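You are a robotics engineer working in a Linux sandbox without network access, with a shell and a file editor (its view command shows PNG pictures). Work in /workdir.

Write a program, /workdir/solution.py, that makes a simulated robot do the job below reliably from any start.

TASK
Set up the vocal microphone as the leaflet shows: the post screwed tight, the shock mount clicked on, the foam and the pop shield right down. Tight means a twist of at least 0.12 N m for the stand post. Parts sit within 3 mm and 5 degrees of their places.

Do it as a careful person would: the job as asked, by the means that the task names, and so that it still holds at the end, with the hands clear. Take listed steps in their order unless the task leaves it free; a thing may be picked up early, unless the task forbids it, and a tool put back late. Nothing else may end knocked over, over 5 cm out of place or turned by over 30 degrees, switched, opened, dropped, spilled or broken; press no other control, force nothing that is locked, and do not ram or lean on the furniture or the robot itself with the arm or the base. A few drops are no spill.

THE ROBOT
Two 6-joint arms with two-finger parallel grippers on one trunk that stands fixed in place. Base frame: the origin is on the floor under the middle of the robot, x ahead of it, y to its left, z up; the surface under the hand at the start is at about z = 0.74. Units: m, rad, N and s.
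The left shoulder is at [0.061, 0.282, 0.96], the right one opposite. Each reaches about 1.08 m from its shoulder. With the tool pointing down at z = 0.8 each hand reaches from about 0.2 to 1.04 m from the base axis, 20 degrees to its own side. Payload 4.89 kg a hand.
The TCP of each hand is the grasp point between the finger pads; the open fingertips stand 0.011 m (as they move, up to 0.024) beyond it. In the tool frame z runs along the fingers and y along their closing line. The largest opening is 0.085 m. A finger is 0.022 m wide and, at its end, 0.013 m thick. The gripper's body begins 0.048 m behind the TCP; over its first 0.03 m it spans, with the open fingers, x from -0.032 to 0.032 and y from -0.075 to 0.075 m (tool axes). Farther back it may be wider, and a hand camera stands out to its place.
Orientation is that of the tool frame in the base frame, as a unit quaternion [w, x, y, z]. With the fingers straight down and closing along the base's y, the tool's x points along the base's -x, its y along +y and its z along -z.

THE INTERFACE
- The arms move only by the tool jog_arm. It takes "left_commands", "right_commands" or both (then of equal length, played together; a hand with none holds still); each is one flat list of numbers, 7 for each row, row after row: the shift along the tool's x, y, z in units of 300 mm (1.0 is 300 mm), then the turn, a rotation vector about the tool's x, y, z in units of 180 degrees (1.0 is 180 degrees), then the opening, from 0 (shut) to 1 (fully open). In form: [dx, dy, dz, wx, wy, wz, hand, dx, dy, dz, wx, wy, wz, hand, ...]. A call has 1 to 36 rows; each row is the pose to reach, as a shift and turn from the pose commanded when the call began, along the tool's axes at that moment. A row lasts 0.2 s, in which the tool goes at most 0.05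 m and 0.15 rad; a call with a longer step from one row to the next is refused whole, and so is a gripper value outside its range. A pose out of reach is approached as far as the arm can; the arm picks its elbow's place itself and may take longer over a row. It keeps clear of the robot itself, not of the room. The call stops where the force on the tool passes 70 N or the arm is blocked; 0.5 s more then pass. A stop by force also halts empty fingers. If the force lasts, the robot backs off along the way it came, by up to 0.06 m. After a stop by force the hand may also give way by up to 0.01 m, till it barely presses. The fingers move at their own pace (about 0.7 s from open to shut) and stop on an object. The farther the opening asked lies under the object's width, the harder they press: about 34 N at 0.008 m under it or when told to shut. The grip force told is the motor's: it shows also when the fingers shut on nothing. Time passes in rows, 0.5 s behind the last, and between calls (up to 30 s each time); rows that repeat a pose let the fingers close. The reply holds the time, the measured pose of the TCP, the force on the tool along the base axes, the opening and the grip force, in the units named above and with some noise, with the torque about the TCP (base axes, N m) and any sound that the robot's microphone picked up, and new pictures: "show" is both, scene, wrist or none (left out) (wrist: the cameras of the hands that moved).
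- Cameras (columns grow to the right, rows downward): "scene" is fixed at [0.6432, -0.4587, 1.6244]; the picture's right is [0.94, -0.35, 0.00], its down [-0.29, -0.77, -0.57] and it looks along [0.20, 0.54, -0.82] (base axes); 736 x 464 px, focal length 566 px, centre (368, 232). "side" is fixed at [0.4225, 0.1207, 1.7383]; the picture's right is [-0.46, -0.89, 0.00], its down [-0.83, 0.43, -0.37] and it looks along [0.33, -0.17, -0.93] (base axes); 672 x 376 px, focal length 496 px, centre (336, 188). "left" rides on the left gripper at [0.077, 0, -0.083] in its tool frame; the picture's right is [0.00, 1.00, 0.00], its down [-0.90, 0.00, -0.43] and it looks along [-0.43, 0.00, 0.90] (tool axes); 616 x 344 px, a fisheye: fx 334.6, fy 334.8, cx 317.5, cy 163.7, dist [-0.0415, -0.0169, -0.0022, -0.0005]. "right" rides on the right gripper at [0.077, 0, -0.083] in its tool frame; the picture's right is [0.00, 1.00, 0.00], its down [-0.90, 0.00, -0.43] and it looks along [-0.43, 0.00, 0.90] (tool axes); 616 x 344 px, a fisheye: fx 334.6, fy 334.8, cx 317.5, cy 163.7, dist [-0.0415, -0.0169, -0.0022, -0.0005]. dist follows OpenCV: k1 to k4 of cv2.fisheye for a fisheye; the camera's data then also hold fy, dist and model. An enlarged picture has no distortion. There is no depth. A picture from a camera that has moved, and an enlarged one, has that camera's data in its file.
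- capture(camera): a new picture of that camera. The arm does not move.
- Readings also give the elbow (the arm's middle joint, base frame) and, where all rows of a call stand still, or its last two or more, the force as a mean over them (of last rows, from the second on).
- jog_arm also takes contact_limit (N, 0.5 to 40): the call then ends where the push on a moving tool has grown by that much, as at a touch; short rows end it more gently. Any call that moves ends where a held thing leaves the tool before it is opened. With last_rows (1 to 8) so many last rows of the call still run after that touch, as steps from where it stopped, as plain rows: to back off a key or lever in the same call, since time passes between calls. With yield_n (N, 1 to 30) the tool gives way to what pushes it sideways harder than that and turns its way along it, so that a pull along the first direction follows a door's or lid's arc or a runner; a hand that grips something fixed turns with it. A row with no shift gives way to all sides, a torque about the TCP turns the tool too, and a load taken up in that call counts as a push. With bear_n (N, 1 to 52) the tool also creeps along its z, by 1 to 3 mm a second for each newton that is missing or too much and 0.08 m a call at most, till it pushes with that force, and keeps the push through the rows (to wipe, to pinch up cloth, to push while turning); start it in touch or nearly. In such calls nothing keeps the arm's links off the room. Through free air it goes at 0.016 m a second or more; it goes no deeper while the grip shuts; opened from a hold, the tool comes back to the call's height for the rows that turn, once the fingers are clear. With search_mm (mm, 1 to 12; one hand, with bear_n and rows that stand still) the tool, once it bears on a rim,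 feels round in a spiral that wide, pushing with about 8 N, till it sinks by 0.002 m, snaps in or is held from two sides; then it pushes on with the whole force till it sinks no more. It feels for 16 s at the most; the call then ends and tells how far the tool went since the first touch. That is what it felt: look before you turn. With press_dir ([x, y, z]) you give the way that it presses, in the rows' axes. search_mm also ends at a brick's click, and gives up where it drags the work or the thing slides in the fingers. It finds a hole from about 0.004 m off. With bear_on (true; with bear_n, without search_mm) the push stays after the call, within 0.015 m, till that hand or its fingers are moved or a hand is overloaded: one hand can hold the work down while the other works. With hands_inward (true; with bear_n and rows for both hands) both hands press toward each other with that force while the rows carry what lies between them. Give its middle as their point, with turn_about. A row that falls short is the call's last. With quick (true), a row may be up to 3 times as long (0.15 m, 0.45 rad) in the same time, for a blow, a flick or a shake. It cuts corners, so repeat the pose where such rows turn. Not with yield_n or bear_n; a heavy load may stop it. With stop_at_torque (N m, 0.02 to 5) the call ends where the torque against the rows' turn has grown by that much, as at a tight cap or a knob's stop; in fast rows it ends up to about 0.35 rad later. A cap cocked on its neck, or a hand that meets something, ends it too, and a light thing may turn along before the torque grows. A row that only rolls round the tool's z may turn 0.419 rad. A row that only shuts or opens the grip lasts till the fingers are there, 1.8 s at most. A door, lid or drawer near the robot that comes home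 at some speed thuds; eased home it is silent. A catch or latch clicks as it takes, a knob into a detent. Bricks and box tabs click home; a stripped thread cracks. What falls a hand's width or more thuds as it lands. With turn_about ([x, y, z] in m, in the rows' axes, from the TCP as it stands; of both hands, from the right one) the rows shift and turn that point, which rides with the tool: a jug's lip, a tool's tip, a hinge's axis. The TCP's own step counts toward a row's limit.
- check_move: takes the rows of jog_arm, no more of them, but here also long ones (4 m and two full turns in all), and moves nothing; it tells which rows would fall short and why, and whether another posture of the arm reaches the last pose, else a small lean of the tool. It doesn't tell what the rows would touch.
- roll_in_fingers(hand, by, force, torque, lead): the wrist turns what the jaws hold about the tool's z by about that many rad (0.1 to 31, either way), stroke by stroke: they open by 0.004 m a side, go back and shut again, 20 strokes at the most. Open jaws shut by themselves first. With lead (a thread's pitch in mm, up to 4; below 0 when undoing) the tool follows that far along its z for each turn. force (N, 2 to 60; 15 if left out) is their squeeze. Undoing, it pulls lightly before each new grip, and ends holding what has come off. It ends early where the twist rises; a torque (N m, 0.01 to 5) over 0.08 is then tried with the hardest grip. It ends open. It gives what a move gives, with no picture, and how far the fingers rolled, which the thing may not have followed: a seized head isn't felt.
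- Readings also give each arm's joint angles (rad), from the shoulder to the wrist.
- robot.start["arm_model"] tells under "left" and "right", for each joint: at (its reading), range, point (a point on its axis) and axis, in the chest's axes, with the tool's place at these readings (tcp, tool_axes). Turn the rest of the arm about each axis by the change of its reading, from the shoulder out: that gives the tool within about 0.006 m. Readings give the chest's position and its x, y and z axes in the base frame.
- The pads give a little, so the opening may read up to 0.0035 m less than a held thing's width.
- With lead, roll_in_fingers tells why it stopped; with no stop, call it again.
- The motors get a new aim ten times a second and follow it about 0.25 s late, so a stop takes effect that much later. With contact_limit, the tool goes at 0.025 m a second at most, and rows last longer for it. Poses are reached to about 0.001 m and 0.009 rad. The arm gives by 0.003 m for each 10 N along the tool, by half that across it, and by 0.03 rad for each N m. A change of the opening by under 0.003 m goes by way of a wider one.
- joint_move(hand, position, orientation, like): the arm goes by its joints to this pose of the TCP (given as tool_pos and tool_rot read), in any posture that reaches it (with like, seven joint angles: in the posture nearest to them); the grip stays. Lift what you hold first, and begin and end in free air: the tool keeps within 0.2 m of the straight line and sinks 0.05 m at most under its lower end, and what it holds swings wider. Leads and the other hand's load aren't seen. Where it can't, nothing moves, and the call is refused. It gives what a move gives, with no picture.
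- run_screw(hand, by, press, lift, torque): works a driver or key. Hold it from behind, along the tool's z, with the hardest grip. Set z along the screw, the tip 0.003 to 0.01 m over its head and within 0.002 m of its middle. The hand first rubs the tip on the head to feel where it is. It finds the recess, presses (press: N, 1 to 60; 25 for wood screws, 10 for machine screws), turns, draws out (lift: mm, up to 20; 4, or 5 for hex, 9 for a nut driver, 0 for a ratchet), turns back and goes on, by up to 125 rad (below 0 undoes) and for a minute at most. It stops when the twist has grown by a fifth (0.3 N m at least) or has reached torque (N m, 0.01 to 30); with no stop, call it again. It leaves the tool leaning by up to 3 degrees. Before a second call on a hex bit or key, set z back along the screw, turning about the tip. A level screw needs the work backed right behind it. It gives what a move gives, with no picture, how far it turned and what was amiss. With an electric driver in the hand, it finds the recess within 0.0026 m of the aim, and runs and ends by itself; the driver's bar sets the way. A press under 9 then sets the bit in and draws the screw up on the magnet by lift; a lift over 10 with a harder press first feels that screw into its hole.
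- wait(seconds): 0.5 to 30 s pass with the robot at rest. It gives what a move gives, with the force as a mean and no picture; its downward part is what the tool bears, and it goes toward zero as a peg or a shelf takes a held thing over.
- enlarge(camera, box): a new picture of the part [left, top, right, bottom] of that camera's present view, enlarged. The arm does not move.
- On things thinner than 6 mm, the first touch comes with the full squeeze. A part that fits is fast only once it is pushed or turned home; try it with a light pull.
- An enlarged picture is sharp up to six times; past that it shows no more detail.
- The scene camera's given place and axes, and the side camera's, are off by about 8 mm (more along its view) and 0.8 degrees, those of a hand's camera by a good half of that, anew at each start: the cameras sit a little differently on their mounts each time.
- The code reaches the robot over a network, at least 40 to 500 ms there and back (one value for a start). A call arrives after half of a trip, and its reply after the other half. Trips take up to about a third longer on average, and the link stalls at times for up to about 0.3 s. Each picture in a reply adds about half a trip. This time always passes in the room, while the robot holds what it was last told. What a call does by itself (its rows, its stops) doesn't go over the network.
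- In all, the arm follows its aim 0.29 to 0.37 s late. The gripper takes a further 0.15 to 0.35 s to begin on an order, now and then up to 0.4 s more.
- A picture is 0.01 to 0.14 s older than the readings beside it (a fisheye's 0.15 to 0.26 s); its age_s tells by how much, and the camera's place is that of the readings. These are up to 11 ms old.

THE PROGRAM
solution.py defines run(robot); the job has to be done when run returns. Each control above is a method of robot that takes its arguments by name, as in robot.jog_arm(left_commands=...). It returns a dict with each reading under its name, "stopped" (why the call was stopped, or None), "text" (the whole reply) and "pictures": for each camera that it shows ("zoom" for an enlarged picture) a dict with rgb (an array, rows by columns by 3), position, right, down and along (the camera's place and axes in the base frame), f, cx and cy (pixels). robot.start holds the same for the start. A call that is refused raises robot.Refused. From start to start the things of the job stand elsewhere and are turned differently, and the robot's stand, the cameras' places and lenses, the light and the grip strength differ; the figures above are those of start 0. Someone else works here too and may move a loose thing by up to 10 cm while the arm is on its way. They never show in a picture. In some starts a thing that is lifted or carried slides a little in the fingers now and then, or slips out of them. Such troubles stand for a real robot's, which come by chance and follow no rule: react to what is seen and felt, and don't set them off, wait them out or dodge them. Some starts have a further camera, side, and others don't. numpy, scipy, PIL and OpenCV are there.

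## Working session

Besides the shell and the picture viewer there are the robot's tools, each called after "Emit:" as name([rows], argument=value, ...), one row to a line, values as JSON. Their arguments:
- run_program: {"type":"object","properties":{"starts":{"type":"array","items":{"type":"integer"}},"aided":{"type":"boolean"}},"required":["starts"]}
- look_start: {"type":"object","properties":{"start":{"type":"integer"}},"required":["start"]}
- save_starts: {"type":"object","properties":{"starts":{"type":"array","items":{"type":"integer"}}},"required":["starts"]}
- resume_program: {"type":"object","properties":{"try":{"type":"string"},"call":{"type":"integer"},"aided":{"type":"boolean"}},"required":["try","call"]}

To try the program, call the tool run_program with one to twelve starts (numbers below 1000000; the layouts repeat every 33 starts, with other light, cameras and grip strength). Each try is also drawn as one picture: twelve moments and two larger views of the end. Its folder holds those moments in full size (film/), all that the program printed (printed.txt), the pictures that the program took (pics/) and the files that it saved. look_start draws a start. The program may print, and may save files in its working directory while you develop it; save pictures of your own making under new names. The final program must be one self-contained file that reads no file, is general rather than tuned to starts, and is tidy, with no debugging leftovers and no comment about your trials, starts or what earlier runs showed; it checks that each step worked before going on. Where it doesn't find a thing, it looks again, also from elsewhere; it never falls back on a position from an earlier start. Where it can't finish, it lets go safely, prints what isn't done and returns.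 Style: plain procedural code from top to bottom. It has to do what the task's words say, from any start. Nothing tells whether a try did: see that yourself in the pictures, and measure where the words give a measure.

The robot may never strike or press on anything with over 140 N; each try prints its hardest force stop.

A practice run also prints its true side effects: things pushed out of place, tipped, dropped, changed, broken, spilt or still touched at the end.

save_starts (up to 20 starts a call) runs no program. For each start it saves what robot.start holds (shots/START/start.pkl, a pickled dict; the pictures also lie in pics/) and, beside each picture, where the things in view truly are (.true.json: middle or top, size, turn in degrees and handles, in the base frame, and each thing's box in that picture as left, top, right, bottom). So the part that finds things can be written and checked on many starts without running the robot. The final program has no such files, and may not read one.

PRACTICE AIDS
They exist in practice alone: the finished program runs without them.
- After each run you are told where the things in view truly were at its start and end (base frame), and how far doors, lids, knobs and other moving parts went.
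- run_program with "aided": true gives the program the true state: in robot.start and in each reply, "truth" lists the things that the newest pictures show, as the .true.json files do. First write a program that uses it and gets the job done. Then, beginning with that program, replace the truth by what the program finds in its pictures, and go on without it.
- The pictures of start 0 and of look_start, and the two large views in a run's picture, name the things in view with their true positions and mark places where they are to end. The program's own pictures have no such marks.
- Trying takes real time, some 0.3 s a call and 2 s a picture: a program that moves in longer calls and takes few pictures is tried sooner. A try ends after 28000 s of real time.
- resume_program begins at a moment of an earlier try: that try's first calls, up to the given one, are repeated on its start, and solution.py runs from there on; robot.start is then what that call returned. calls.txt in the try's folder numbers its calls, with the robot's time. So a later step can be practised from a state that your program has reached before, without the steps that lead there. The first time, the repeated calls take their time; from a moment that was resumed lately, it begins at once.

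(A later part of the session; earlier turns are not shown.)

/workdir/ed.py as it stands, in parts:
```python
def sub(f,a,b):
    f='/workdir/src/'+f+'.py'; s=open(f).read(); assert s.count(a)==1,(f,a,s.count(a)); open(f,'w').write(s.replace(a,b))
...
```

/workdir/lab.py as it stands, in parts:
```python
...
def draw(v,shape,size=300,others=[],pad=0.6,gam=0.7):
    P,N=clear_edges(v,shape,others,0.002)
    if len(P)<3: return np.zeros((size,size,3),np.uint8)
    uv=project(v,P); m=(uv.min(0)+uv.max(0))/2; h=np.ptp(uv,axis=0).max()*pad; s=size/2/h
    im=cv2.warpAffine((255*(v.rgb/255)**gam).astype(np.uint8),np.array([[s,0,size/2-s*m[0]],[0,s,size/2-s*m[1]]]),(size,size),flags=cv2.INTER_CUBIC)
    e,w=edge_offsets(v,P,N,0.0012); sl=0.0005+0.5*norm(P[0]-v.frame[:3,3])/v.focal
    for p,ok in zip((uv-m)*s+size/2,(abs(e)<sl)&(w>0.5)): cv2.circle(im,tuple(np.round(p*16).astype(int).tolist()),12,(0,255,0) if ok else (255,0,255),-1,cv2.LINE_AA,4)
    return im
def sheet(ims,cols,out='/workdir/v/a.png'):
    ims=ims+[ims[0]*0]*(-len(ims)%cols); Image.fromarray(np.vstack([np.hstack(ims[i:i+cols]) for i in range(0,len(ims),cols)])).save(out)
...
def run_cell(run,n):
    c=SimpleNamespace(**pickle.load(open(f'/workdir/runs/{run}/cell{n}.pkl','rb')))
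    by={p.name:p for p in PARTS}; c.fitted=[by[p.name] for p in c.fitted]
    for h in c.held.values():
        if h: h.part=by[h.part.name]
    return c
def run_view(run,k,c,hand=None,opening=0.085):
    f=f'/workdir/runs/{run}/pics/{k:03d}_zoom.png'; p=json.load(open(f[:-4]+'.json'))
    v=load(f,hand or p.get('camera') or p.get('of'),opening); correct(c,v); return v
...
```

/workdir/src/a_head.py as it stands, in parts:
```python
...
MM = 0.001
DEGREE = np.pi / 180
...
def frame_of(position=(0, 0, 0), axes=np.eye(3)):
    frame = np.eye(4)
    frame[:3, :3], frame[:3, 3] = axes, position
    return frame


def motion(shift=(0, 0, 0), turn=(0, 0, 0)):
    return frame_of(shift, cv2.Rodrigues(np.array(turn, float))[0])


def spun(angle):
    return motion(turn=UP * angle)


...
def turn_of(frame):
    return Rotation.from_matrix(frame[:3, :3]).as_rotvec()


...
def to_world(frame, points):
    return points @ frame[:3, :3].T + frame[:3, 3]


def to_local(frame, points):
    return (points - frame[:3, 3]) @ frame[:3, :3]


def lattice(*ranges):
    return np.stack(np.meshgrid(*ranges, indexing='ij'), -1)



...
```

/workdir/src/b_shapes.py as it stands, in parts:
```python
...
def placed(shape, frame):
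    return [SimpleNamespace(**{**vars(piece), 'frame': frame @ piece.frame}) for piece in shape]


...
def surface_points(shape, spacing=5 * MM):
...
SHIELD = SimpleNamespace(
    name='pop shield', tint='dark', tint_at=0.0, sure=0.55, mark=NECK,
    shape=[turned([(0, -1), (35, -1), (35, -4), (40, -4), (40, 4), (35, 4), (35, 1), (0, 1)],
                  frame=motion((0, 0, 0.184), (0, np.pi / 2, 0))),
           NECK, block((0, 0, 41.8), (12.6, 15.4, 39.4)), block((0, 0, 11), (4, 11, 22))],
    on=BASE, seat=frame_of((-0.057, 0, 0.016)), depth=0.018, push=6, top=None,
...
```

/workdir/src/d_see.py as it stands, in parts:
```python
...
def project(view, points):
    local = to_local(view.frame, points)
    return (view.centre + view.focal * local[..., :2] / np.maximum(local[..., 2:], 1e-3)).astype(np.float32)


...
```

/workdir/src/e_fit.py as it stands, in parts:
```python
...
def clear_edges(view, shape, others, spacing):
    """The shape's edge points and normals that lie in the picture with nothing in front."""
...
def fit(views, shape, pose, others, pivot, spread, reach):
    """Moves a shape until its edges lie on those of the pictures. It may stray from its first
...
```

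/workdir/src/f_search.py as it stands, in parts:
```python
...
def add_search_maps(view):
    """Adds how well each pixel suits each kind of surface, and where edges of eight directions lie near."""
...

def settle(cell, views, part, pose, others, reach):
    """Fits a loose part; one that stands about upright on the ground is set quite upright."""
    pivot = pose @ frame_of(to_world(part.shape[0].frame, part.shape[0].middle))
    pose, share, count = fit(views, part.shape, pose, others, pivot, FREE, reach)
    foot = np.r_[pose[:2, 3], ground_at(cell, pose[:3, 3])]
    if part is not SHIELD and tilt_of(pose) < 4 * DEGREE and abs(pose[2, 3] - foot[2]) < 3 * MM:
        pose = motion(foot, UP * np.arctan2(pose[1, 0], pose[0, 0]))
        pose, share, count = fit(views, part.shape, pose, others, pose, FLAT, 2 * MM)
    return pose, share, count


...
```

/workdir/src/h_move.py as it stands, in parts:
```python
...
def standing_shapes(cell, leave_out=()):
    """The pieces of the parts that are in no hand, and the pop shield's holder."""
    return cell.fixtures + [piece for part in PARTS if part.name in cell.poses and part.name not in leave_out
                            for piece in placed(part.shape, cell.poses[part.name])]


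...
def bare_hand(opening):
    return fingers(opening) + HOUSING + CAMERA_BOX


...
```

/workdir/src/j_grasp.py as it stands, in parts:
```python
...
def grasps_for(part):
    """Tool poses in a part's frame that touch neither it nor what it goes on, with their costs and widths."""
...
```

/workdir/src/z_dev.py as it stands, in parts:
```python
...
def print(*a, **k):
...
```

```bash
cd /workdir && cat src/k_mate.py src/m_run.py src/z_dev.py; cat build.py ed.py rep.py lab.py pics.py t3.py
```

```text
# ---------------------------------------------------------------- putting a part on

def mouth_of(cell, part):
    return to_world(seat_of(cell, part), UP * part.depth)


def on_seat(cell, part):
    """A part's pose in the frame of its seat."""
    hand = holder_of(cell, part)
    pose = tool_of(cell, hand) @ cell.held[hand].pose if hand else cell.poses[part.name]
    return inv(seat_of(cell, part)) @ pose


def has_entered(cell, part):
    pose = on_seat(cell, part)
    return norm(pose[:2, 3]) < 4 * MM and -4 * MM < pose[2, 3] < part.depth - 3 * MM and tilt_of(pose) < 10 * DEGREE


def check_stack(cell, views, part, others):
    """Refines the pose of the stand, and that of the piece which takes the part."""
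    names, base = [each.name for each in [BASE] + cell.fitted], cell.poses[BASE.name]
    stack = [piece for each in [BASE] + cell.fitted for piece in placed(each.shape, inv(base) @ cell.poses[each.name])]
    pose, share, count = fit(views, stack, base, others + standing_shapes(cell, names), base, FLAT, 3 * MM)
    print('DEBUG  stack', ((pose - base)[:3, 3] / MM).round(1), round(turn_of(inv(base) @ pose)[2] / DEGREE, 1), round(share, 2), count, end=' ')
    if share < 0.45:
        raise Trouble('the stand is no longer where it was')
    move_stack(cell, pose)
    if part.on is not BASE:
        pose, others = cell.poses[part.on.name], others + standing_shapes(cell, [part.on.name])
        cell.poses[part.on.name] = fit(views, part.on.shape, pose, others, pose, [0.3 * MM] * 3 + [0.008] * 3, 1.5 * MM)[0]


def measure_held(cell, hand, part):
    """Looks with both cameras at the held part and its place, and refines the poses of both."""
    held, tool = cell.held[hand], tool_of(cell, hand)
    views = [look(cell, side, mouth_of(cell, part) + UP * 0.02, 0.095) for side in SIDE]
    check_stack(cell, views, part, placed(part.shape, tool @ held.pose))
    spread, best = [3 * MM, 0.7 * MM, 4 * MM, 0.012, 0.06, 0.015], (None, 0.0, 0)
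    for slip, swing in sorted(product((0, 8, -8, 16, 26), (0, 0.12, -0.12, 0.3, -0.3)), key=lambda s: abs(s[0]) + 60 * abs(s[1])):
        start = raised(tool @ motion(turn=(0, swing, 0)) @ held.pose, -slip * MM)
        found = fit(views, part.shape, start, standing_shapes(cell), tool, spread, 5 * MM)
        best = max(best, found, key=lambda entry: entry[1])
        if best[1] > part.sure + 0.05:
            break
    if best[1] < 0.4:
        raise Trouble(f'the {part.name} is not seen well in the fingers')
    print('held', ((best[0] - tool @ held.pose)[:3, 3] / MM).round(1), round(best[1], 2), best[2], end=' ')  # dbg
    held.pose = inv(tool) @ best[0]
    print('off', (on_seat(cell, part)[:3, 3] / MM).round(1), round(tilt_of(on_seat(cell, part)) / DEGREE, 1))  # dbg


def tool_over_seat(cell, hand, part, height):
    """The tool pose that holds the part in line with its seat, at a height over it.
    A slight lean is left as it is, since the arm turns only in coarse steps."""
    pose, tool, held = on_seat(cell, part), tool_of(cell, hand), cell.held[hand]
    spin = np.arctan2(pose[1, 0] - pose[0, 1], pose[0, 0] + pose[1, 1])
    spin = np.round(spin / np.pi) * np.pi if part is SHIELD else spin
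    goal = seat_of(cell, part) @ motion(UP * height, UP * spin)
    if norm(turn_of(inv(goal) @ tool @ held.pose)) > 0.6 * DEGREE:
        return goal @ inv(held.pose)
    return frame_of((tool + goal - tool @ held.pose)[:3, 3], aim_of(cell, hand)[:3, :3])


def line_up(cell, hand, part):
    """Brings the held part just over its place, until the pictures show it in line."""
    for _ in range(4):
        measure_held(cell, hand, part)
        pose = on_seat(cell, part)
        approach(cell, hand, tool_over_seat(cell, hand, part, part.depth + 5 * MM))
        if norm(pose[:2, 3]) < 2.5 * MM and tilt_of(pose) < 1.5 * DEGREE and pose[2, 3] < part.depth + 10 * MM:
            return


def insert(cell, hand, part):
    """Carries the held part to its place and slides it on; tells whether a click was heard."""
    held = cell.held[hand]
    spin = best_placing(cell, around_seat(cell, part), hand, part, inv(held.pose), held.width)[1]
    park(cell, OTHER[hand])
    if spin is None:
        put_back(cell, hand)
        raise Trouble(f'the {part.name} cannot be put on as it is held')
    travel(cell, hand, seat_of(cell, part) @ frame_of(UP * (part.depth + HOVER)) @ spin @ inv(held.pose))
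    watch(cell, OTHER[hand], mouth_of(cell, part) + UP * 0.01, 0.1, tool_of(cell, hand)[:3, 1])
    for attempt in range(4):
        line_up(cell, hand, part)
        goal = tool_over_seat(cell, hand, part, -2 * MM - part.push * 0.3 * MM)
        heard = slide(cell, hand, goal, step=2 * MM, contact_limit=part.push)['text']
        print('DEBUG pushed', (on_seat(cell, part)[:3, 3] / MM).round(1), cell.reading[f'{hand}_wrist_force'], heard.count('snap'), cell.reading['stopped'] and cell.reading['stopped'][:20])
        if attempt and not has_entered(cell, part):
            tool = aim_of(cell, hand)
            heard += jog(cell, hand, [tool] * 2, bear_n=max(part.push, 8), search_mm=3,
                         press_dir=(-UP @ tool[:3, :3]).tolist())['text']
        if part is not POST and 'snap' not in heard and has_entered(cell, part) and on_seat(cell, part)[2, 3] > MM:
            goal = raised(aim_of(cell, hand), -on_seat(cell, part)[2, 3] - 4 * MM)
            heard += slide(cell, hand, goal, step=2 * MM, contact_limit=max(part.push, 10))['text']
            print('DEBUG pushed again', (on_seat(cell, part)[:3, 3] / MM).round(1), cell.reading[f'{hand}_wrist_force'])
        if part is MOUNT and 'snap' not in heard:
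            measure_held(cell, hand, part)
        if has_entered(cell, part):
            return 'snap' in heard
        slide(cell, hand, raised(aim_of(cell, hand), 8 * MM))
    raise Trouble(f'the {part.name} does not go on')


def inspect(cell, hand, part):
    """Looks from the side at a part that has been let go, and refines its pose."""
    height, radius = (0.1, 0.13) if part is SHIELD else (0.01, 0.1)
    target = mouth_of(cell, part) + UP * height
    watch(cell, OTHER[hand], target, radius, tool_of(cell, hand)[:3, 1])
    views = [look(cell, side, target, radius) for side in SIDE]
    check_stack(cell, views, part, [])
    pose, share, _ = fit_on_seat(cell, views, part)
    if share < 0.4:
        raise Trouble(f'the {part.name} is not seen on its place')
    cell.poses[part.name] = pose
    print('inspect', part.name, (on_seat(cell, part)[:3, 3] / MM).round(1), round(tilt_of(on_seat(cell, part)) / DEGREE, 1), round(share, 2))  # dbg


def come_from_above(cell, part, height, opening):
    """Sends the hand with the most room over a part on its place, pointing down.
    Returns the hand and its pose with the TCP at a height on the part's axis."""
    around, pose = around_seat(cell, part), seat_of(cell, part) @ frame_of(UP * on_seat(cell, part)[2, 3])
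    tools = [pose @ spin @ motion(UP * height, (0, np.pi, 0)) for spin in spins_of(BASE)]
    choices = [(tool, backed(tool, APPROACH)) for tool in tools]
    cost, number, hand = min(((*cheapest(cell, around, hand, choices, bare_hand(opening)), hand) for hand in SIDE),
                             key=lambda entry: entry[0])
    if number is None:
        raise Trouble(f'no hand can get over the {part.name}')
    park(cell, OTHER[hand])
    set_opening(cell, hand, opening)
    travel(cell, hand, choices[number][1])
    check_stack(cell, [look(cell, hand, pose[:3, 3], 0.1)], part, [])
    shift = seat_of(cell, part) @ frame_of(UP * on_seat(cell, part)[2, 3]) @ inv(pose)
    return hand, shift @ tools[number]


def press_home(cell, part):
    """Presses on a part's top with the fingertips; returns the hand."""
    top, opening = part.top
    hand, touching = come_from_above(cell, part, top + tip_reach(opening), opening)
    force = part.push + 10
    approach(cell, hand, backed(touching, 6 * MM))
    travel_down = on_seat(cell, part)[2, 3] + 3 * MM + force * 0.3 * MM
    slide(cell, hand, backed(touching, -travel_down), step=1.5 * MM, contact_limit=force)
    slide(cell, hand, backed(touching, APPROACH))
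    return hand


# ---------------------------------------------------------------- screwing the post down

COLLAR_GRIP, COLLAR_WIDTH, THREAD_LEAD = 0.032, 0.022, 1.4 * MM / (2 * np.pi)
LEAST_TWIST, GOOD_TWIST = 0.145, 0.175


def free_rolls(cell, hand, tool, opening):
    """The runs of angles by which the tool can be rolled about its z without meeting anything."""
    around, angles = surroundings(cell, hand, [POST.name, BASE.name]), np.arange(-2.8, 2.81, 0.1) - joints_for(hand, tool)[5]
    free = [clearance(cell, around, hand, tool @ spun(angle), bare_hand(opening))[0] > 0.01 for angle in angles]
    return [(angles[run][0], angles[run][-1]) for run in ndimage.find_objects(ndimage.label(free)[0])]


def stroke(cell, hand, start, angle, sink):
    """Turns the post clockwise, sinking with its thread; tells whether the twist has risen."""
    tools = [start @ motion(UP * min(turn * THREAD_LEAD, sink), UP * turn)
             for turn in np.linspace(0, angle, int(angle / 0.135) + 2)[1:]]
    return bool(follow(cell, hand, tools, rest=0, stop_at_torque=0.1)['stopped'])


def start_thread(cell, hand):
    """Gives the post its first turn before it is let go, where it is held from above."""
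    tool = aim_of(cell, hand)
    if tilt_of(tool) > np.pi - 3 * DEGREE:
        for low, high in free_rolls(cell, hand, tool, COLLAR_WIDTH + RELEASE_ROOM):
            if low <= 0.1 < high:
                stroke(cell, hand, backed(tool, -0.6 * MM), min(high, 4.2), 2 * MM)


def roll_by(cell, hand, angle):
    start = aim_of(cell, hand)
    turns = np.linspace(0, angle, int(abs(angle) / 0.38) + 2)[1:]
    return follow(cell, hand, [start @ spun(turn) for turn in turns], rest=int(len(turns) > 1))


def creep_tight(cell, hand):
    """Turns on in small steps until the twist is good or has stopped growing; returns the highest twist."""
    twists = []
    for _ in range(24):
        twists.append(roll_by(cell, hand, 0.02)[f'{hand}_ft_torque'][2])
        if len(twists) >= 6 and not 0.05 < np.mean(twists[-6:]) < GOOD_TWIST:
            break
    print('DEBUG twists', twists)
    return np.convolve(twists, np.ones(6) / 6, 'valid').max()


def screw_down(cell):
    """Turns the post by its collar, stroke by stroke, until it is tight; returns the hand."""
    opening, gap = COLLAR_WIDTH + RELEASE_ROOM, max(on_seat(cell, POST)[2, 3], 0)
    hand, tool = come_from_above(cell, POST, COLLAR_GRIP, opening)
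    approach(cell, hand, tool)
    low, high = max(free_rolls(cell, hand, tool, opening), key=lambda run: (run[0] <= 0.1 and run[1] >= -0.1, run[1] - run[0]), default=(0, 0))
    sweep = min(high - low - 0.5, 4.2)
    if sweep < 0.3:
        raise Trouble('there is no room to turn the post')
    tool, turned_by, twist = tool @ spun(high - 0.5 - sweep), 0, 0
    print('DEBUG screw', hand, round(low, 1), round(high, 1), round(gap / MM, 1))
    while twist < LEAST_TWIST and turned_by < 48:
        start = backed(tool, -min(turned_by * THREAD_LEAD, gap))
        roll_by(cell, hand, joints_for(hand, start)[5] - joints_for(hand, tool_of(cell, hand))[5])
        slide(cell, hand, start)
        set_opening(cell, hand, 0)
        if abs(cell.reading[f'{hand}_opening'] - COLLAR_WIDTH) > 4 * MM:
            raise Trouble('the fingers did not close well on the collar')
        if stroke(cell, hand, start, sweep, max(gap - turned_by * THREAD_LEAD, 0)):
            twist = creep_tight(cell, hand)
        turned_by += max(joints_for(hand, tool_of(cell, hand))[5] - joints_for(hand, start)[5], 0.3)
        print('DEBUG  stroke', round(turned_by, 1), cell.reading[f'{hand}_wrist_force'], cell.reading[f'{hand}_opening'], round(twist, 3))
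        set_opening(cell, hand, opening)
    slide(cell, hand, backed(tool_of(cell, hand), APPROACH), step=0.015)
    if twist < LEAST_TWIST:
        raise Trouble('the post does not get tight')
    return hand

# ---------------------------------------------------------------- the job

def new_cell(robot):
    """All that the program knows of the robot and the table."""
    cell = SimpleNamespace(
        robot=robot, reading=dict(robot.start), rng=np.random.default_rng(0), calibrated=False, doubt=0.0, aim={},
        offset={hand: np.zeros(3) for hand in SIDE}, mounting={hand: np.eye(4) for hand in SIDE}, lens={},
        opening={hand: FULL_OPENING for hand in SIDE}, held={hand: None for hand in SIDE},
        board=frame_of(np.r_[(WORK_LOW + WORK_HIGH) / 2, BOARD_TOP]), clutter=np.zeros((0, 3)), fixtures=[],
        poses={}, missing=set(), fitted=[], resettings=3)
    for hand in SIDE:
        cell.aim[hand] = tool_of(cell, hand)
        view = make_view(robot.start['pictures'][hand], hand, [])
        cell.lens[hand] = SimpleNamespace(frame=inv(tool_of(cell, hand)) @ view.told, focal=view.focal,
                                          centre=view.centre, size=np.array(view.rgb.shape[1::-1]))
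    return cell


def draw_back(cell):
    """Takes both hands out of the work, letting go of anything that they do not carry."""
    for hand in SIDE:
        tool = tool_of(cell, hand)
        if cell.held[hand] and tool[2, 3] < 1.1:
            slide(cell, hand, raised(tool, 0.04), step=0.01)
        elif not cell.held[hand] and cell.opening[hand] < FULL_OPENING and tool[2, 3] < 1.05:
            let_go(cell, hand)
    for hand in sorted(SIDE, key=lambda side: cell.opening[side] < FULL_OPENING):
        park(cell, hand)


def put_on(cell, part):
    """Fetches a part, slides it on, lets go and looks at it; tells whether a click was heard."""
    hand = holder_of(cell, part) or pick_up(cell, part)
    clicked = insert(cell, hand, part)
    if part is POST:
        start_thread(cell, hand)
    let_go(cell, hand)
    inspect(cell, hand, part)
    return clicked


def sits_within(cell, part, gap, lean):
    pose = on_seat(cell, part)
    return pose[2, 3] < gap and tilt_of(pose) < lean


def fit_part(cell, part):
    """One go at a step, from wherever it stands; ends with the part checked on its seat."""
    clicked = False
    if holder_of(cell, part) or not has_entered(cell, part):
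        clicked = put_on(cell, part)
    if part is POST:
        inspect(cell, screw_down(cell), part)
    elif part is SHIELD:
        # Its socket is loose: a shield that leans is better set again than pressed.
        while cell.resettings and not sits_within(cell, part, 1.5 * MM, 1.3 * DEGREE):
            cell.resettings -= 1
            put_on(cell, part)
    elif not sits_within(cell, part, 1.5 * MM, 5 * DEGREE) or (part is MOUNT and not clicked):
        inspect(cell, press_home(cell, part), part)
    if not sits_within(cell, part, 2 * MM, 4.5 * DEGREE):
        raise Trouble(f'the {part.name} is not right down')


def complete_step(cell, part):
    """Tries a step several times, looking around anew after each trouble."""
    for attempt in range(7):
        try:
            if attempt:
                draw_back(cell)
            if attempt or not cell.calibrated or part.name in cell.missing:
                look_around(cell, part)
            cell.doubt = 0.7 * max(attempt - 1, 0)
            fit_part(cell, part)
            cell.fitted.append(part)
            print(f'The {part.name} is on.')
            return True
        except (Trouble, cell.robot.Refused) as trouble:
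            print(f'Trouble: {trouble}')
    return False


def run(robot):
    cell = new_cell(robot)
    for hand in SIDE:
        tool = tool_of(cell, hand)
        slide(cell, hand, raised(tool, max(1.1 - tool[2, 3], 0)))
    for part in STEPS:
        if not complete_step(cell, part):
            print('Not done:', ', '.join(later.name for later in STEPS[STEPS.index(part):]))
            break
    try:
        for hand in SIDE:
            if cell.held[hand]:
                put_back(cell, hand)
        draw_back(cell)
    except (Trouble, robot.Refused) as trouble:
        print(f'Trouble while clearing the hands: {trouble}')

import time as _time, builtins as _b, traceback as _tb, pickle as _pk
_run = run
_new_cell = new_cell
_S = {}
def new_cell(robot):
    _S['cell'] = _new_cell(robot); return _S['cell']
def print(*a, **k):
    s = ' '.join(map(str, a))
    with open('log.txt', 'a') as f:
        if s.startswith(('DEBUG', 'T', 'Not')): f.write('[%4.0f %4.0f] ' % (_time.time() - _S['t0'], _S['cell'].reading.get('time_s', 0)))
        f.write(s.replace('DEBUG ', '') + k.get('end', '\n'))
    if s.startswith(('Trouble', 'Not done')): _b.print(s[:140])
    if s.startswith(('T', 'Not')):
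        c = _S['cell']; _S['n'] = _S.get('n', 0) + 1
        _pk.dump({k: v for k, v in vars(c).items() if k != 'robot'} | dict(reading={k: v for k, v in c.reading.items() if k != 'pictures'}), open('cell%d.pkl' % _S['n'], 'wb'))
def run(robot):
    _S['t0'] = _time.time(); _S['n'] = 0
    try:
        _run(robot)
    except Exception:
        _b.print(_tb.format_exc()[-1200:])
    _b.print('real', round(_time.time() - _S['t0']), 's')
import glob,sys,re
src=''.join(open(f).read().rstrip()+'\n\n' for f in sorted(glob.glob('/workdir/src/[a-y]_*.py'))).rstrip()+'\n'
if 'final' in sys.argv:
    src=''.join(l for l in src.splitlines(True) if 'DEBUG' not in l and not l.rstrip().endswith('# dbg'))
else:
    src+=open('/workdir/src/z_dev.py').read()
open('/workdir/solution.py','w').write(src)
compile(src,'solution.py','exec'); print(src.count('\n'),'lines')
def sub(f,a,b):
    f='/workdir/src/'+f+'.py'; s=open(f).read(); assert s.count(a)==1,(f,a,s.count(a)); open(f,'w').write(s.replace(a,b))
def between(f,a,b,new):
    f='/workdir/src/'+f+'.py'; s=open(f).read(); i=s.index(a); j=s.index(b,i) if b else len(s); open(f,'w').write(s[:i]+new+s[j:])
import sys,re,glob
for d in sorted(glob.glob(f'/workdir/runs/{sys.argv[1]}_*')):
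    L=open(d+'/log.txt').read().splitlines(); print('==',d.split('/')[-1])
    g=[re.sub(r'.*grasp (.*) (left|right) cost (\S+) pitch (\S+)',lambda m:f'{m[1].split()[-1][:4]}:{m[2][0]}{m[4]}/{m[3]}',l) for l in L if ' grasp ' in l]
    print(' grasps',' '.join(g))
    print(' pushed',' '.join(re.sub(r'.*pushed (again )?\[(.*?)\].*',lambda m:('+' if m[1] else '')+m[2].split()[-1],l) for l in L if 'pushed' in l),
          '| twist',' '.join(l.split()[-1] for l in L if 'stroke' in l and l.split()[-1]!='0'), '| turn',' '.join(re.search(r'stroke (\S+)',l)[1] for l in L if 'stroke' in l and l.split()[-1]!='0'))
    print(' inspect',' '.join(re.sub(r'.*inspect (.*) \[(.*?)\] (\S+) (\S+)',lambda m:f'{m[1].split()[-1][:4]}:{m[2].split()[-1]}/{m[3]}/{m[4]}',l) for l in L if 'inspect' in l))
    for l in L:
        if 'Trouble' in l or 'Not done' in l: print(' ',l[-150:])
        m=re.search(r'held \[(.*?)\] (\S+)',l)
        if m and (max(abs(float(x)) for x in m[1].split())>3.5 or float(m[2])<0.6): print('  ',l[:11],l[l.index('held'):])
import glob,json,time,sys,pickle
for f in sorted(glob.glob('/workdir/src/[a-y]_*.py')): exec(compile(open(f).read(),f,'exec'))
from PIL import Image
np.set_printoptions(precision=3,suppress=True,linewidth=170)
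def bare_cell():
    return SimpleNamespace(offset={h:np.zeros(3) for h in SIDE},mounting={h:np.eye(4) for h in SIDE},poses={},board=None)
def load(f,hand,opening=0.085):
    p=json.load(open(f[:-4]+'.json')); p['rgb']=np.array(Image.open(f).convert('RGB'))
    a=np.radians(25.5); told=frame_of(p['position'],np.c_[p['right'],p['down'],p['along']])
    camf=frame_of(CAMERA_AT,np.array([[0,1,0],[-np.cos(a),0,-np.sin(a)],[-np.sin(a),0,np.cos(a)]]).T)
    v=make_view(p,hand,placed(fingers(opening)+HOUSING,told@inv(camf))); v.file=f
    return v
def survey_views(run,k=0):
    fs=sorted(glob.glob(f'/workdir/runs/{run}/pics/*zoom.png'))[k:24:2]
    return [load(f,'right' if i<6 else 'left') for i,f in enumerate(fs)]
def draw(v,shape,size=300,others=[],pad=0.6,gam=0.7):
    P,N=clear_edges(v,shape,others,0.002)
    if len(P)<3: return np.zeros((size,size,3),np.uint8)
    uv=project(v,P); m=(uv.min(0)+uv.max(0))/2; h=np.ptp(uv,axis=0).max()*pad; s=size/2/h
    im=cv2.warpAffine((255*(v.rgb/255)**gam).astype(np.uint8),np.array([[s,0,size/2-s*m[0]],[0,s,size/2-s*m[1]]]),(size,size),flags=cv2.INTER_CUBIC)
    e,w=edge_offsets(v,P,N,0.0012); sl=0.0005+0.5*norm(P[0]-v.frame[:3,3])/v.focal
    for p,ok in zip((uv-m)*s+size/2,(abs(e)<sl)&(w>0.5)): cv2.circle(im,tuple(np.round(p*16).astype(int).tolist()),12,(0,255,0) if ok else (255,0,255),-1,cv2.LINE_AA,4)
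    return im
def sheet(ims,cols,out='/workdir/v/a.png'):
    ims=ims+[ims[0]*0]*(-len(ims)%cols); Image.fromarray(np.vstack([np.hstack(ims[i:i+cols]) for i in range(0,len(ims),cols)])).save(out)
FULL=dict(base='round stand base',post='stand post',mount='shock mount',mic='vocal microphone',foam='foam windscreen',shield='pop shield')
MID=dict(base=17,post=38,mount=26,mic=62.5,foam=34,shield=112)
def truth(s):
    T={}
    for f in glob.glob(f'/workdir/shots/{s%33}/pics/*.true.json'):
        for t in json.load(open(f))['things']: T[t['name']]=t
    return T
PN=dict(zip(['base','shield','foam','mic','mount','post'],PARTS)); SHAPES={k:p.shape for k,p in PN.items()}
def topview(pts,val,lo,hi,scale=700,r=1):
    im=np.full((int(0.85*scale),int(1.3*scale),3),255,np.uint8); o=np.argsort(val)
    col=cv2.applyColorMap(np.uint8(np.clip((val-lo)/(hi-lo),0,1)*255)[:,None],cv2.COLORMAP_TURBO)[:,0,::-1]
    for x in np.arange(0.4,1.25,0.1): cv2.line(im,(0,int((1.22-x)*scale)),(9999,int((1.22-x)*scale)),(225,225,225)); cv2.putText(im,'%.1f'%x,(0,int((1.22-x)*scale)),0,0.4,(0,0,0))
    for y in np.arange(-0.6,0.65,0.1): cv2.line(im,(int((0.65-y)*scale),0),(int((0.65-y)*scale),9999),(225,225,225)); cv2.putText(im,'%.1f'%y,(int((0.65-y)*scale),12),0,0.4,(0,0,0))
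    for p,k in zip(pts[o],col[o]): cv2.circle(im,(int((0.65-p[1])*scale),int((1.22-p[0])*scale)),r,k.tolist(),-1)
    return im
def run_cell(run,n):
    c=SimpleNamespace(**pickle.load(open(f'/workdir/runs/{run}/cell{n}.pkl','rb')))
    by={p.name:p for p in PARTS}; c.fitted=[by[p.name] for p in c.fitted]
    for h in c.held.values():
        if h: h.part=by[h.part.name]
    return c
def run_view(run,k,c,hand=None,opening=0.085):
    f=f'/workdir/runs/{run}/pics/{k:03d}_zoom.png'; p=json.load(open(f[:-4]+'.json'))
    v=load(f,hand or p.get('camera') or p.get('of'),opening); correct(c,v); return v
def first_survey(run,c):
    fs=sorted(glob.glob(f'/workdir/runs/{run}/pics/*zoom.png'))[:12]
    V=[load(f,'right' if i<6 else 'left') for i,f in enumerate(fs)]
    for v in V: correct(c,v)
    return V
import glob,sys
from PIL import Image,ImageDraw
import numpy as np
def show(fs,cols=5,w=380,rot=0,gam=0.6,out='v/a.png'):
    M=Image.new('RGB',(cols*w,(len(fs)+cols-1)//cols*w)); d=ImageDraw.Draw(M)
    for k,f in enumerate(fs):
        im=Image.open(f).convert('RGB').rotate(rot); a=np.array(im.resize((w,w*im.height//im.width),Image.LANCZOS)); M.paste(Image.fromarray((255*(a/255)**gam).astype(np.uint8)),(k%cols*w,k//cols*w)); d.text((k%cols*w+3,k//cols*w+3),f.split('/')[-1][:-4],fill=(255,255,0))
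    M.save(out)
if __name__=='__main__':
    a=sys.argv; fs=sorted(glob.glob(f'runs/{a[1]}/pics/*zoom.png')); fs=eval('fs['+a[2]+']')
    show(fs,int(a[3]),int(a[4]),int(a[5]) if len(a)>5 else 0)
from lab import *
def covered_table(cell, views):
    step=5*MM
    plane = lattice(np.arange(0.4,1.2,step), np.arange(-0.65,0.7,step), [TABLE_TOP])[:, :, 0]
    beyond = (np.abs(to_local(cell.board, plane)[..., :2]) - BOARD_HALF).max(-1)
    bare, count = 0, 0
    for view in views:
        pixels = project(view, plane)
        seen, tone = sample(view.mask, pixels) > 0.99, sample(cv2.GaussianBlur(view.tone,(0,0),2), pixels)
        rim = seen & (beyond > 0.01) & (beyond < 0.06)
        if rim.sum() > 200:
            tone = tone - np.median(tone[rim], axis=0)
            bare = bare + (seen & (np.ptp(tone, axis=2) < 0.16) & (np.abs(tone.mean(2)) < 0.45))
            count = count + seen
    raw=(bare <= 0.2*count) & (beyond > 0.01)
    covered = ndimage.binary_opening(ndimage.binary_closing(raw,np.ones((2,2))), np.ones((7, 7)))
    return plane,bare/np.maximum(count,1),covered,count
ims=[]
for R in ['026_start%d'%s for s in (33,37,47,54,55,59)]+['025_start36','025_start44']:
  c=run_cell(R,1); V=first_survey(R,c); plane,f,cov,n=covered_table(c,V)
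  im=np.dstack([f*255,f*255,np.where(n>0,f*255,120)]); im[cov,0]=255
  ims.append(cv2.resize(im[::-1,::-1].astype(np.uint8),None,fx=2,fy=2,interpolation=0))
sheet(ims,3)
```

```bash
cd /workdir && grep -n "" runs/026_start33/log.txt | sed -n '45,140p' | cut -c1-190; ls runs/026_start33 | head -30; cat runs/026_start33/pics/220_zoom.json
```

```text
45:[ 597  354]  stack [ 0.1 -0.   0. ] -1.1 0.86 334 held [ 0.   0.1 -0. ] 0.76 206 off [-0.1 -0.7 33.1] 0.3
46:   reach [ 0.  -0.7  0.1] [1. 2. 2.]
47:[ 607  361] pushed [0.2 0.1 0.1] [-0.2, 0.6, -2.1] 0 stopped in row 21 (r
48:[ 619  368]  stack [ 0.2 -0.   0. ] -1.3 0.85 389 inspect microphone [-0.  -0.  -0.2] 0.3 0.82
49:[ 620  368] The microphone is on.
50:[ 622  368] grasp foam left cost 1.77 pitch 30
51:[ 643  386] close foam [ 0.4 -0.4 -0.8] 0.97 96
52:   reach [ 0.6 -0.6 -0.4] [ 1. -3.  0.]
53:[ 685  410]  stack [-0.4  0.4  0. ] -1.0 0.89 202 held [ 0.6  0.8 -0.8] 0.8 120 off [ 0.9  2.  90.5] 1.1
54:   reach [ 0.4 -0.6  0. ] [2. 0. 0.]
55:[ 694  414]  stack [-0.1  0.1 -0. ] -1.2 0.9 207 held [-0.2  0.2 -0.1] 0.93 117 off [-0.1 -0.3 60. ] 0.2
56:   reach [-0.1 -0.3  0.1] [1. 0. 0.]
57:[ 709  423] pushed [-0.4 -0.3  0.3] [-0.6, -0.6, 0.6] 0 stopped in row 34 (l
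58:[ 720  430]  stack [ 0.8 -0.2 -0. ] 0.5 0.85 322 inspect foam [-0.6  0.3  0.2] 0.4 0.95
59:[ 720  430] The foam is on.
60:[ 721  430] grasp pop shield left cost 3.77 pitch 0
61:[ 731  441] close pop shield [ 0.2  1.2 -0.1] 0.98 99
62:   reach [-0.1 -0.5 -0.7] [-4. -4.  3.]
63:[ 773  467]  stack [-0.4  0.2  0. ] 0.3 0.76 635 held [ 1.4  1.4 -2. ] 0.63 221 off [ 1.5  0.3 50.3] 0.0
64:   reach [-0.2  0.   2.4] [4. 0. 2.]
65:[ 777  470] Trouble: the left hand falls short of its goal: stopped in row 8 (left hand): the force on the tool changed by as much as was asked; the commanded pose now lies on the row's l
66:[ 841  514] found base (array([0.6597, 0.0185, 0.752 ]), 0) 0.68 1279
67:[ 863  529]  stack [-0.1 -0.5  0. ] -1.1 0.77 626 held [-0.3  0.1 -7. ] 0.82 218 off [-0.9 -0.8 45.9] 0.5
68:   reach [0.7 0.1 0.6] [-0. -6. -6.]
69:[ 869  532]  stack [0.  0.1 0. ] 0.5 0.77 611 held [-0.1  0.2  0.2] 0.78 245 off [ 0.6 -0.8 23.8] 0.3
70:   reach [ 0.5  0.2 -0.3] [-0. -5. -4.]
71:[ 873  536] pushed [ 0.2  0.2 18.5] [0.0, 0.5, 1.2] 0 stopped in row 6 (le
72:[ 878  537]  stack [ 0.  -0.1  0. ] -0.1 0.77 609 held [ 0.2  0.  -0.5] 0.79 240 off [ 0.3  0.3 26. ] 0.3
73:   reach [ 0.2  0.2 -0.1] [-0. -2. -2.]
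74:[ 883  541] pushed [ 0.1  0.2 18. ] [-0.3, -0.4, 0.5] 0 stopped in row 7 (le
75:[ 917  560]  stack [-0.   0.2  0. ] -0.0 0.75 606 held [-0.7 -0.8  0.2] 0.78 239 off [ 2.6  0.7 22.6] 0.1
76:   reach [ 0.6 -0.1  0.5] [ 0.  0. -0.]
77:[ 924  562]  stack [0.1 0.  0. ] -0.1 0.75 605 held [0.3 0.2 0.1] 0.8 243 off [ 0.8 -0.1 23.7] 0.1
78:   reach [-0.1 -0.2 -0.4] [ 0.  0. -0.]
79:[ 929  566] pushed [-0.6 -0.3 18.4] [0.0, 0.5, 1.3] 0 stopped in row 6 (le
80:[ 967  585]  stack [-0.1 -0.   0. ] -0.0 0.76 602 held [ 0.3  0.4 -0.1] 0.78 246 off [-0.4  2.6 22.7] 0.1
81:   reach [-0.  -0.6 -0.7] [ 0. -0.  0.]
82:[ 974  587]  stack [-0.1 -0.1  0. ] -0.2 0.76 606 held [0.3 0.2 0.2] 0.8 248 off [ 0.4 -0.6 22.5] 0.2
83:   reach [-0.1  0.4 -0.2] [ 0. -0.  0.]
84:[ 980  591] pushed [-0.3  0.4 18.4] [-0.2, -0.2, 1.1] 0 stopped in row 6 (le
85:[1011  610] Trouble: the pop shield does not go on
86:[1065  651] found base (array([0.6597, 0.0187, 0.752 ]), 0) 0.7 1280
87:[1086  667]  stack [-0.  -0.5  0. ] 2.2 0.81 609 held [  0.4  -0.9 -15.4] 0.53 231 off [ 0.9  2.5 37.4] 0.2
88:   reach [ 0.6 -0.5 -0.2] [1. 3. 3.]
89:[1101  674]  stack [-0.  0.  0.] -0.1 0.82 593 held [ 12.3 -68.6  20.3] 0.54 165 off [ -2.  -69.5  43.1] 16.6
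90:   reach [ 0.8  0.6 -0. ] [-2. -3.  2.]
91:[1115  680]  stack [ 0.6 -0.2  0. ] -0.0 0.86 495 held [-11.7  62.4  -2.3] 0.81 230 off [ 2.2 63.5 20.7] 14.4
92:   reach [ 0.1 -0.2 -0.3] [-5. -2. -0.]
93:[1126  685]  stack [-0.5  0.4  0. ] 0.2 0.81 591 held [-0.4  0.5  0.2] 0.74 226 off [ 1.3 -0.3 22.8] 0.2
94:   reach [ 0.2  0.2 -0.4] [-4. -1. -0.]
95:[1132  691] pushed [-0.   0.1  0.4] [1.1, 0.3, -0.2] 0 stopped in row 15 (l
96:[1142  698]  stack [ 0.  -0.3  0. ] -0.3 0.87 575 inspect pop shield [-0.4  0.3 -0.4] 3.0 0.83
97:[1145  698] grasp pop shield right cost 8.81 pitch 60
98:[1155  711] close pop shield [-1.5 -0.6  0.1] 0.81 147
99:   reach [ 1.4 -0.7 -0.4] [ 4. -4.  4.]
100:   reach2 [ 0.3  0.4 -0.5]
101:[1177  729]  stack [-0.  -0.3  0. ] -0.0 0.86 520 held [ 0.8 -0.9  0.4] 0.8 187 off [ 0.1 -0.1 53.4] 0.4
102:   reach [ 0.2  0.2 -0. ] [-3.  5. -0.]
103:[1184  733]  stack [0.1 0.1 0. ] -0.1 0.87 509 held [-0.1  0.1  0.3] 0.81 197 off [ 0.1  0.1 23.3] 0.4
104:   reach [0.  0.1 0.3] [-2.  4. -0.]
105:[1190  739] pushed [-0.4  0.1 -0.2] [0.6, -0.1, -0.1] 0 stopped in row 16 (r
106:[1199  746]  stack [-0.4  0.1  0. ] 0.2 0.88 801 inspect pop shield [ 0.3 -0.2 -0.2] 3.1 0.84
107:[1202  746] grasp pop shield right cost 6.08 pitch 0
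108:[1214  762] close pop shield [0.6 1.1 0.1] 0.92 155
109:   reach [-0.6  0.2  0.1] [ 1. -4. -2.]
110:[1234  779]  stack [0.6 0.5 0. ] 0.3 0.79 611 held [-0.1 -1.3 -0.2] 0.79 211 off [-0.6 -2.1 53.2] 0.4
111:   reach [-0.4  0.7 -0.5] [ 1. -2. -3.]
112:[1240  782]  stack [ 0.  -0.2  0. ] -0.1 0.82 622 held [ 0.2 -0.6  0.8] 0.78 232 off [ 0.1  0.7 23.3] 0.2
113:   reach [-0.1  0.7  0.2] [ 1. -2. -2.]
114:[1246  788] pushed [ 0.1 -0.2  1.5] [0.6, -0.4, 1.9] 0 stopped in row 15 (r
115:[1248  789] pushed again [0.2 0.3 1.2] [-0.5, -0.7, 1.6]
116:[1258  797]  stack [ 0.1 -0.1  0. ] -0.0 0.82 641 inspect pop shield [ 0.7 -0.2 -0.2] 0.9 0.72
117:[1258  797] The pop shield is on.
calls.txt
cell1.pkl
cell2.pkl
cell3.pkl
cell4.pkl
cell5.pkl
cell6.pkl
cell7.pkl
film
film.png
log.txt
pics
printed.txt
solution.py
{"position": [0.5966, 0.0889, 1.1228], "right": [0.9926, 0.1214, -0.0054], "down": [0.112, -0.8962, 0.4293], "along": [0.0474, -0.4267, -0.9032], "f": 948.9, "cx": 316.5, "cy": 531.9, "age_s": 0.23}
```

```bash
cd /workdir && cat > t4.py <<'EOF'
from ed import *
sub('f_search','''def settle(''','''def scan(views, shape, pose, others, pivot, ranges):
    """The few poses that suit the pictures' edges best, out of all within the ranges of
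    shift along the pivot frame's x and z, and of swing about its y."""
    lever = norm(surface_points(placed(shape, inv(pivot) @ pose)), axis=1).max()
    xs, zs, swings = (np.linspace(low, high, int((high - low) / step) + 1)
                      for (low, high), step in zip(ranges, (1.5 * MM, 1.5 * MM, 2 * MM / lever)))
    shifts, scores = lattice(xs, [0], zs).reshape(-1, 3), np.zeros((len(swings), len(xs) * len(zs)))
    for view in views:
        points, normals = clear_edges(view, placed(shape, pose), others, 4 * MM)
        ends, edges = to_local(pivot, np.array([points, points + MM * normals])), view.edges[2]
        for k, swing in enumerate(swings if len(points) > 5 else []):
            swung = to_world(pivot @ motion(turn=(0, swing, 0)), ends)
            way = np.round(np.arctan2(*np.diff(project(view, swung), axis=0)[0].T[::-1]) * (8 / np.pi)).astype(int)
            pixels = project(view, swung[0] + (shifts @ pivot[:3, :3].T)[:, None]) + 1.5
            col, row = np.clip(pixels, 0, np.array(edges.shape[:0:-1]) - 1).astype(int).transpose(2, 0, 1)
            scores[k] += edges[way & 7, row, col].mean(1)
    scores = scores.reshape(len(swings), len(xs), len(zs))
    peaks = np.argwhere(scores == ndimage.maximum_filter(scores, 3))
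    peaks = peaks[np.argsort(-scores[tuple(peaks.T)])[:5]]
    return [pivot @ motion((xs[i], 0, zs[j]), (0, swings[k], 0)) @ inv(pivot) @ pose for k, i, j in peaks]


def settle(''')
EOF
python t4.py && cat > t2.py <<'EOF'
from lab import *
R='026_start33'; c=run_cell(R,5); held=c.held['left']; part=held.part
nominal=inv([g for _,g,w in grasps_for(SHIELD)][0]); print(nominal, held.pose)
ims=[]
for a in (220,245,248,301,304):
    V=[run_view(R,a,c,'left',0.007),run_view(R,a+1,c,'right')]
    tool=frame_of(c.offset['left'])@V[0].told@inv(c.lens['left'].frame)
    V[1].blockers=V[1].blockers+placed(bare_hand(0.007),tool)
    t=time.process_time()
    for v in V: add_search_maps(v)
    t1=time.process_time()
    others=standing_shapes(c)
    for sp in (0,np.pi):
      p0=tool@nominal@spun(sp)
      if (inv(held.pose)@nominal@spun(sp))[0,0]<0: continue
      S=scan(V,part.shape,p0,others,tool,[(-0.02,0.02),(-0.012,0.03),(-0.35,0.35)])
      t2=time.process_time(); out=[]
      for s in [p0]+S:
        p,sh,n=fit(V,part.shape,s,others,tool,[3 * MM, 0.7 * MM, 4 * MM, 0.012, 0.06, 0.015],3*MM)
        d=inv(tool)@p@inv(p0)@tool
        out.append((sh,p))
        print(a,(d[:3,3]/MM).round(1),(turn_of(d)/DEGREE).round(1),round(sh,2),n,'tip',((p-p0)[:3,3]/MM).round(1))
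      print('  t',round(t1-t,2),round(t2-t1,2),round(time.process_time()-t2,2))
      p=max(out,key=lambda e:e[0])[1]
      ims+=[draw(v,placed(part.shape,p),330,others) for v in V]
sheet(ims,4)
EOF
python t2.py
```

```text
[[ 0.     0.    -1.     0.184]
 [-1.     0.     0.    -0.   ]
 [ 0.     1.     0.     0.035]
 [ 0.     0.     0.     1.   ]] [[ 0.002 -1.    -0.     0.001]
 [-1.    -0.002 -0.006  0.002]
 [ 0.006  0.    -1.     0.221]
 [ 0.     0.     0.     1.   ]]
220 [1.1 0.7 1.4] [-0.4  0.3  0.7] 0.39 70 tip [ 2.9  1.7 -0.4]
220 [ 1.8  1.  28.3] [ -0.8 -10.1   0.2] 0.5 99 tip [  2.8  -6.9 -60. ]
220 [ 3.3  1.  26.6] [ -0.8 -11.9   0.2] 0.52 98 tip [  2.9  -7.6 -63.9]
220 [ 6.6  1.  26.6] [ -0.8 -17.2   0.3] 0.49 99 tip [  3.6 -11.6 -79.5]
220 [ 5.   1.  26.7] [ -0.8 -14.8   0.3] 0.51 99 tip [  3.3  -9.7 -72.6]
220 [ 3.4  1.  29.8] [ -0.8 -13.6   0.3] 0.49 101 tip [  3.3  -9.7 -72.3]
  t 0.42 0.48 0.7
245 [0.4 0.7 0.5] [-0.6  0.1  0.4] 0.46 79 tip [ 2.3  0.8 -0.2]
245 [-0.9  1.  29.9] [-0.8 -5.4  0.1] 0.47 98 tip [  2.1  -4.9 -47.1]
245 [ 1.8  1.  26.7] [-0.8 -9.4  0.2] 0.49 97 tip [  2.3  -6.2 -56.4]
245 [-12.7   0.8  17.6] [-0.8  7.4 -0.1] 0.48 87 tip [ 2.2 -9.5  6.5]
245 [ 6.5  1.  29.6] [ -0.8 -18.4   0.2] 0.52 101 tip [  3.1 -13.8 -85.9]
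245 [-13.2   0.8  18.9] [-0.8  8.2 -0.1] 0.48 89 tip [ 2.4 -9.9  7.8]
  t 0.36 0.43 0.53
248 [0.6 0.7 1.1] [-0.4  0.   0.7] 0.44 72 tip [ 3.  1. -1.]
248 [ 3.4  1.  29.8] [ -0.8 -13.6   0.2] 0.47 101 tip [  3.2  -9.9 -72.2]
248 [ 5.   1.  28.2] [ -0.8 -15.4   0.2] 0.47 101 tip [  3.4 -10.9 -75.9]
248 [ 6.6  0.9 26.4] [ -0.8 -17.2   0.2] 0.52 100 tip [  3.3 -11.9 -79.2]
248 [ 6.5  1.  29.8] [ -0.8 -18.4   0.3] 0.43 103 tip [  4.  -13.8 -86.1]
248 [ 8.2  0.9 26.4] [ -0.8 -19.6   0.2] 0.56 99 tip [  3.7 -14.2 -86.2]
  t 0.33 0.34 0.53
301 [-0.5  0.7 -0.4] [-0.6 -0.3  0.4] 0.43 77 tip [ 2.4 -0.3 -0.7]
301 [-13.5   0.9  22.1] [ -0.8 -18.5   0.1] 0.37 94 tip [  7.1 -33.  -78.9]
301 [-19.1   1.   30.1] [-0.8  2.9 -0. ] 0.48 93 tip [  4.1 -17.  -20.9]
301 [-15.    1.   29.9] [ -0.8 -13.    0. ] 0.37 95 tip [  5.9 -26.6 -70.5]
301 [-9.2  1.  30.3] [ -0.8 -13.2   0.1] 0.45 97 tip [  5.  -21.1 -71.5]
301 [-13.1   1.   27. ] [ -0.8 -14.5   0.1] 0.43 96 tip [  5.9 -26.6 -72. ]
  t 0.3 0.34 0.45
304 [-0.4  0.7 -0.3] [-0.6 -0.3  0.4] 0.45 80 tip [ 2.5 -0.1 -0.6]
304 [-8.4  1.  30. ] [ -0.8 -16.3   0.2] 0.47 102 tip [  6.9 -24.2 -80.3]
304 [-10.2   1.   29.9] [ -0.8 -14.    0.2] 0.45 102 tip [  6.6 -22.8 -73.6]
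304 [-7.   1.  29.9] [ -0.8 -18.2   0.2] 0.47 104 tip [  7.1 -25.8 -85.9]
304 [-6.8  1.  30. ] [ -0.8 -18.7   0.1] 0.48 104 tip [  7.2 -26.4 -87.4]
304 [-14.7   1.   30.1] [ -0.8 -13.3   0.2] 0.4 98 tip [  7.3 -26.3 -71.8]
  t 0.29 0.34 0.47
```

```bash
cd /workdir && grep -nE "^ ?(21[6-9]|22[0-3]|24[4-9]|30[0-5])\b" runs/026_start33/calls.txt | cut -c1-140; ls runs/026_start33/pics | grep -E "^(21[6-9]|22[0-3])" ; cat runs/026_start33/pics/221_zoom.json
```

```text
216:216 537.2 s enlarge
217:217 537.3 s enlarge
218:218 539.3 s jog_arm
219:219 541.2 s jog_arm
220:220 558.6 s jog_arm
221:221 559.9 s jog_arm
222:222 560.0 s enlarge
223:223 560.1 s enlarge
244:244 629.5 s jog_arm
245:245 629.6 s enlarge
246:246 632.5 s jog_arm
247:247 632.6 s enlarge
248:248 635.3 s jog_arm
249:249 635.4 s enlarge
300:300 745.8 s jog_arm
301:301 745.9 s enlarge
302:302 746.0 s enlarge
303:303 753.7 s jog_arm
304:304 755.5 s jog_arm
305:305 762.1 s jog_arm
220_zoom.json
220_zoom.png
221_zoom.json
221_zoom.png
{"position": [0.3866, -0.0491, 0.855], "right": [-0.258, 0.9661, -0.0], "down": [0.0808, 0.0216, 0.9965], "along": [0.9628, 0.2571, -0.0837], "f": 664.1, "cx": 306.3, "cy": 390.3, "age_s": 0.199}
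```

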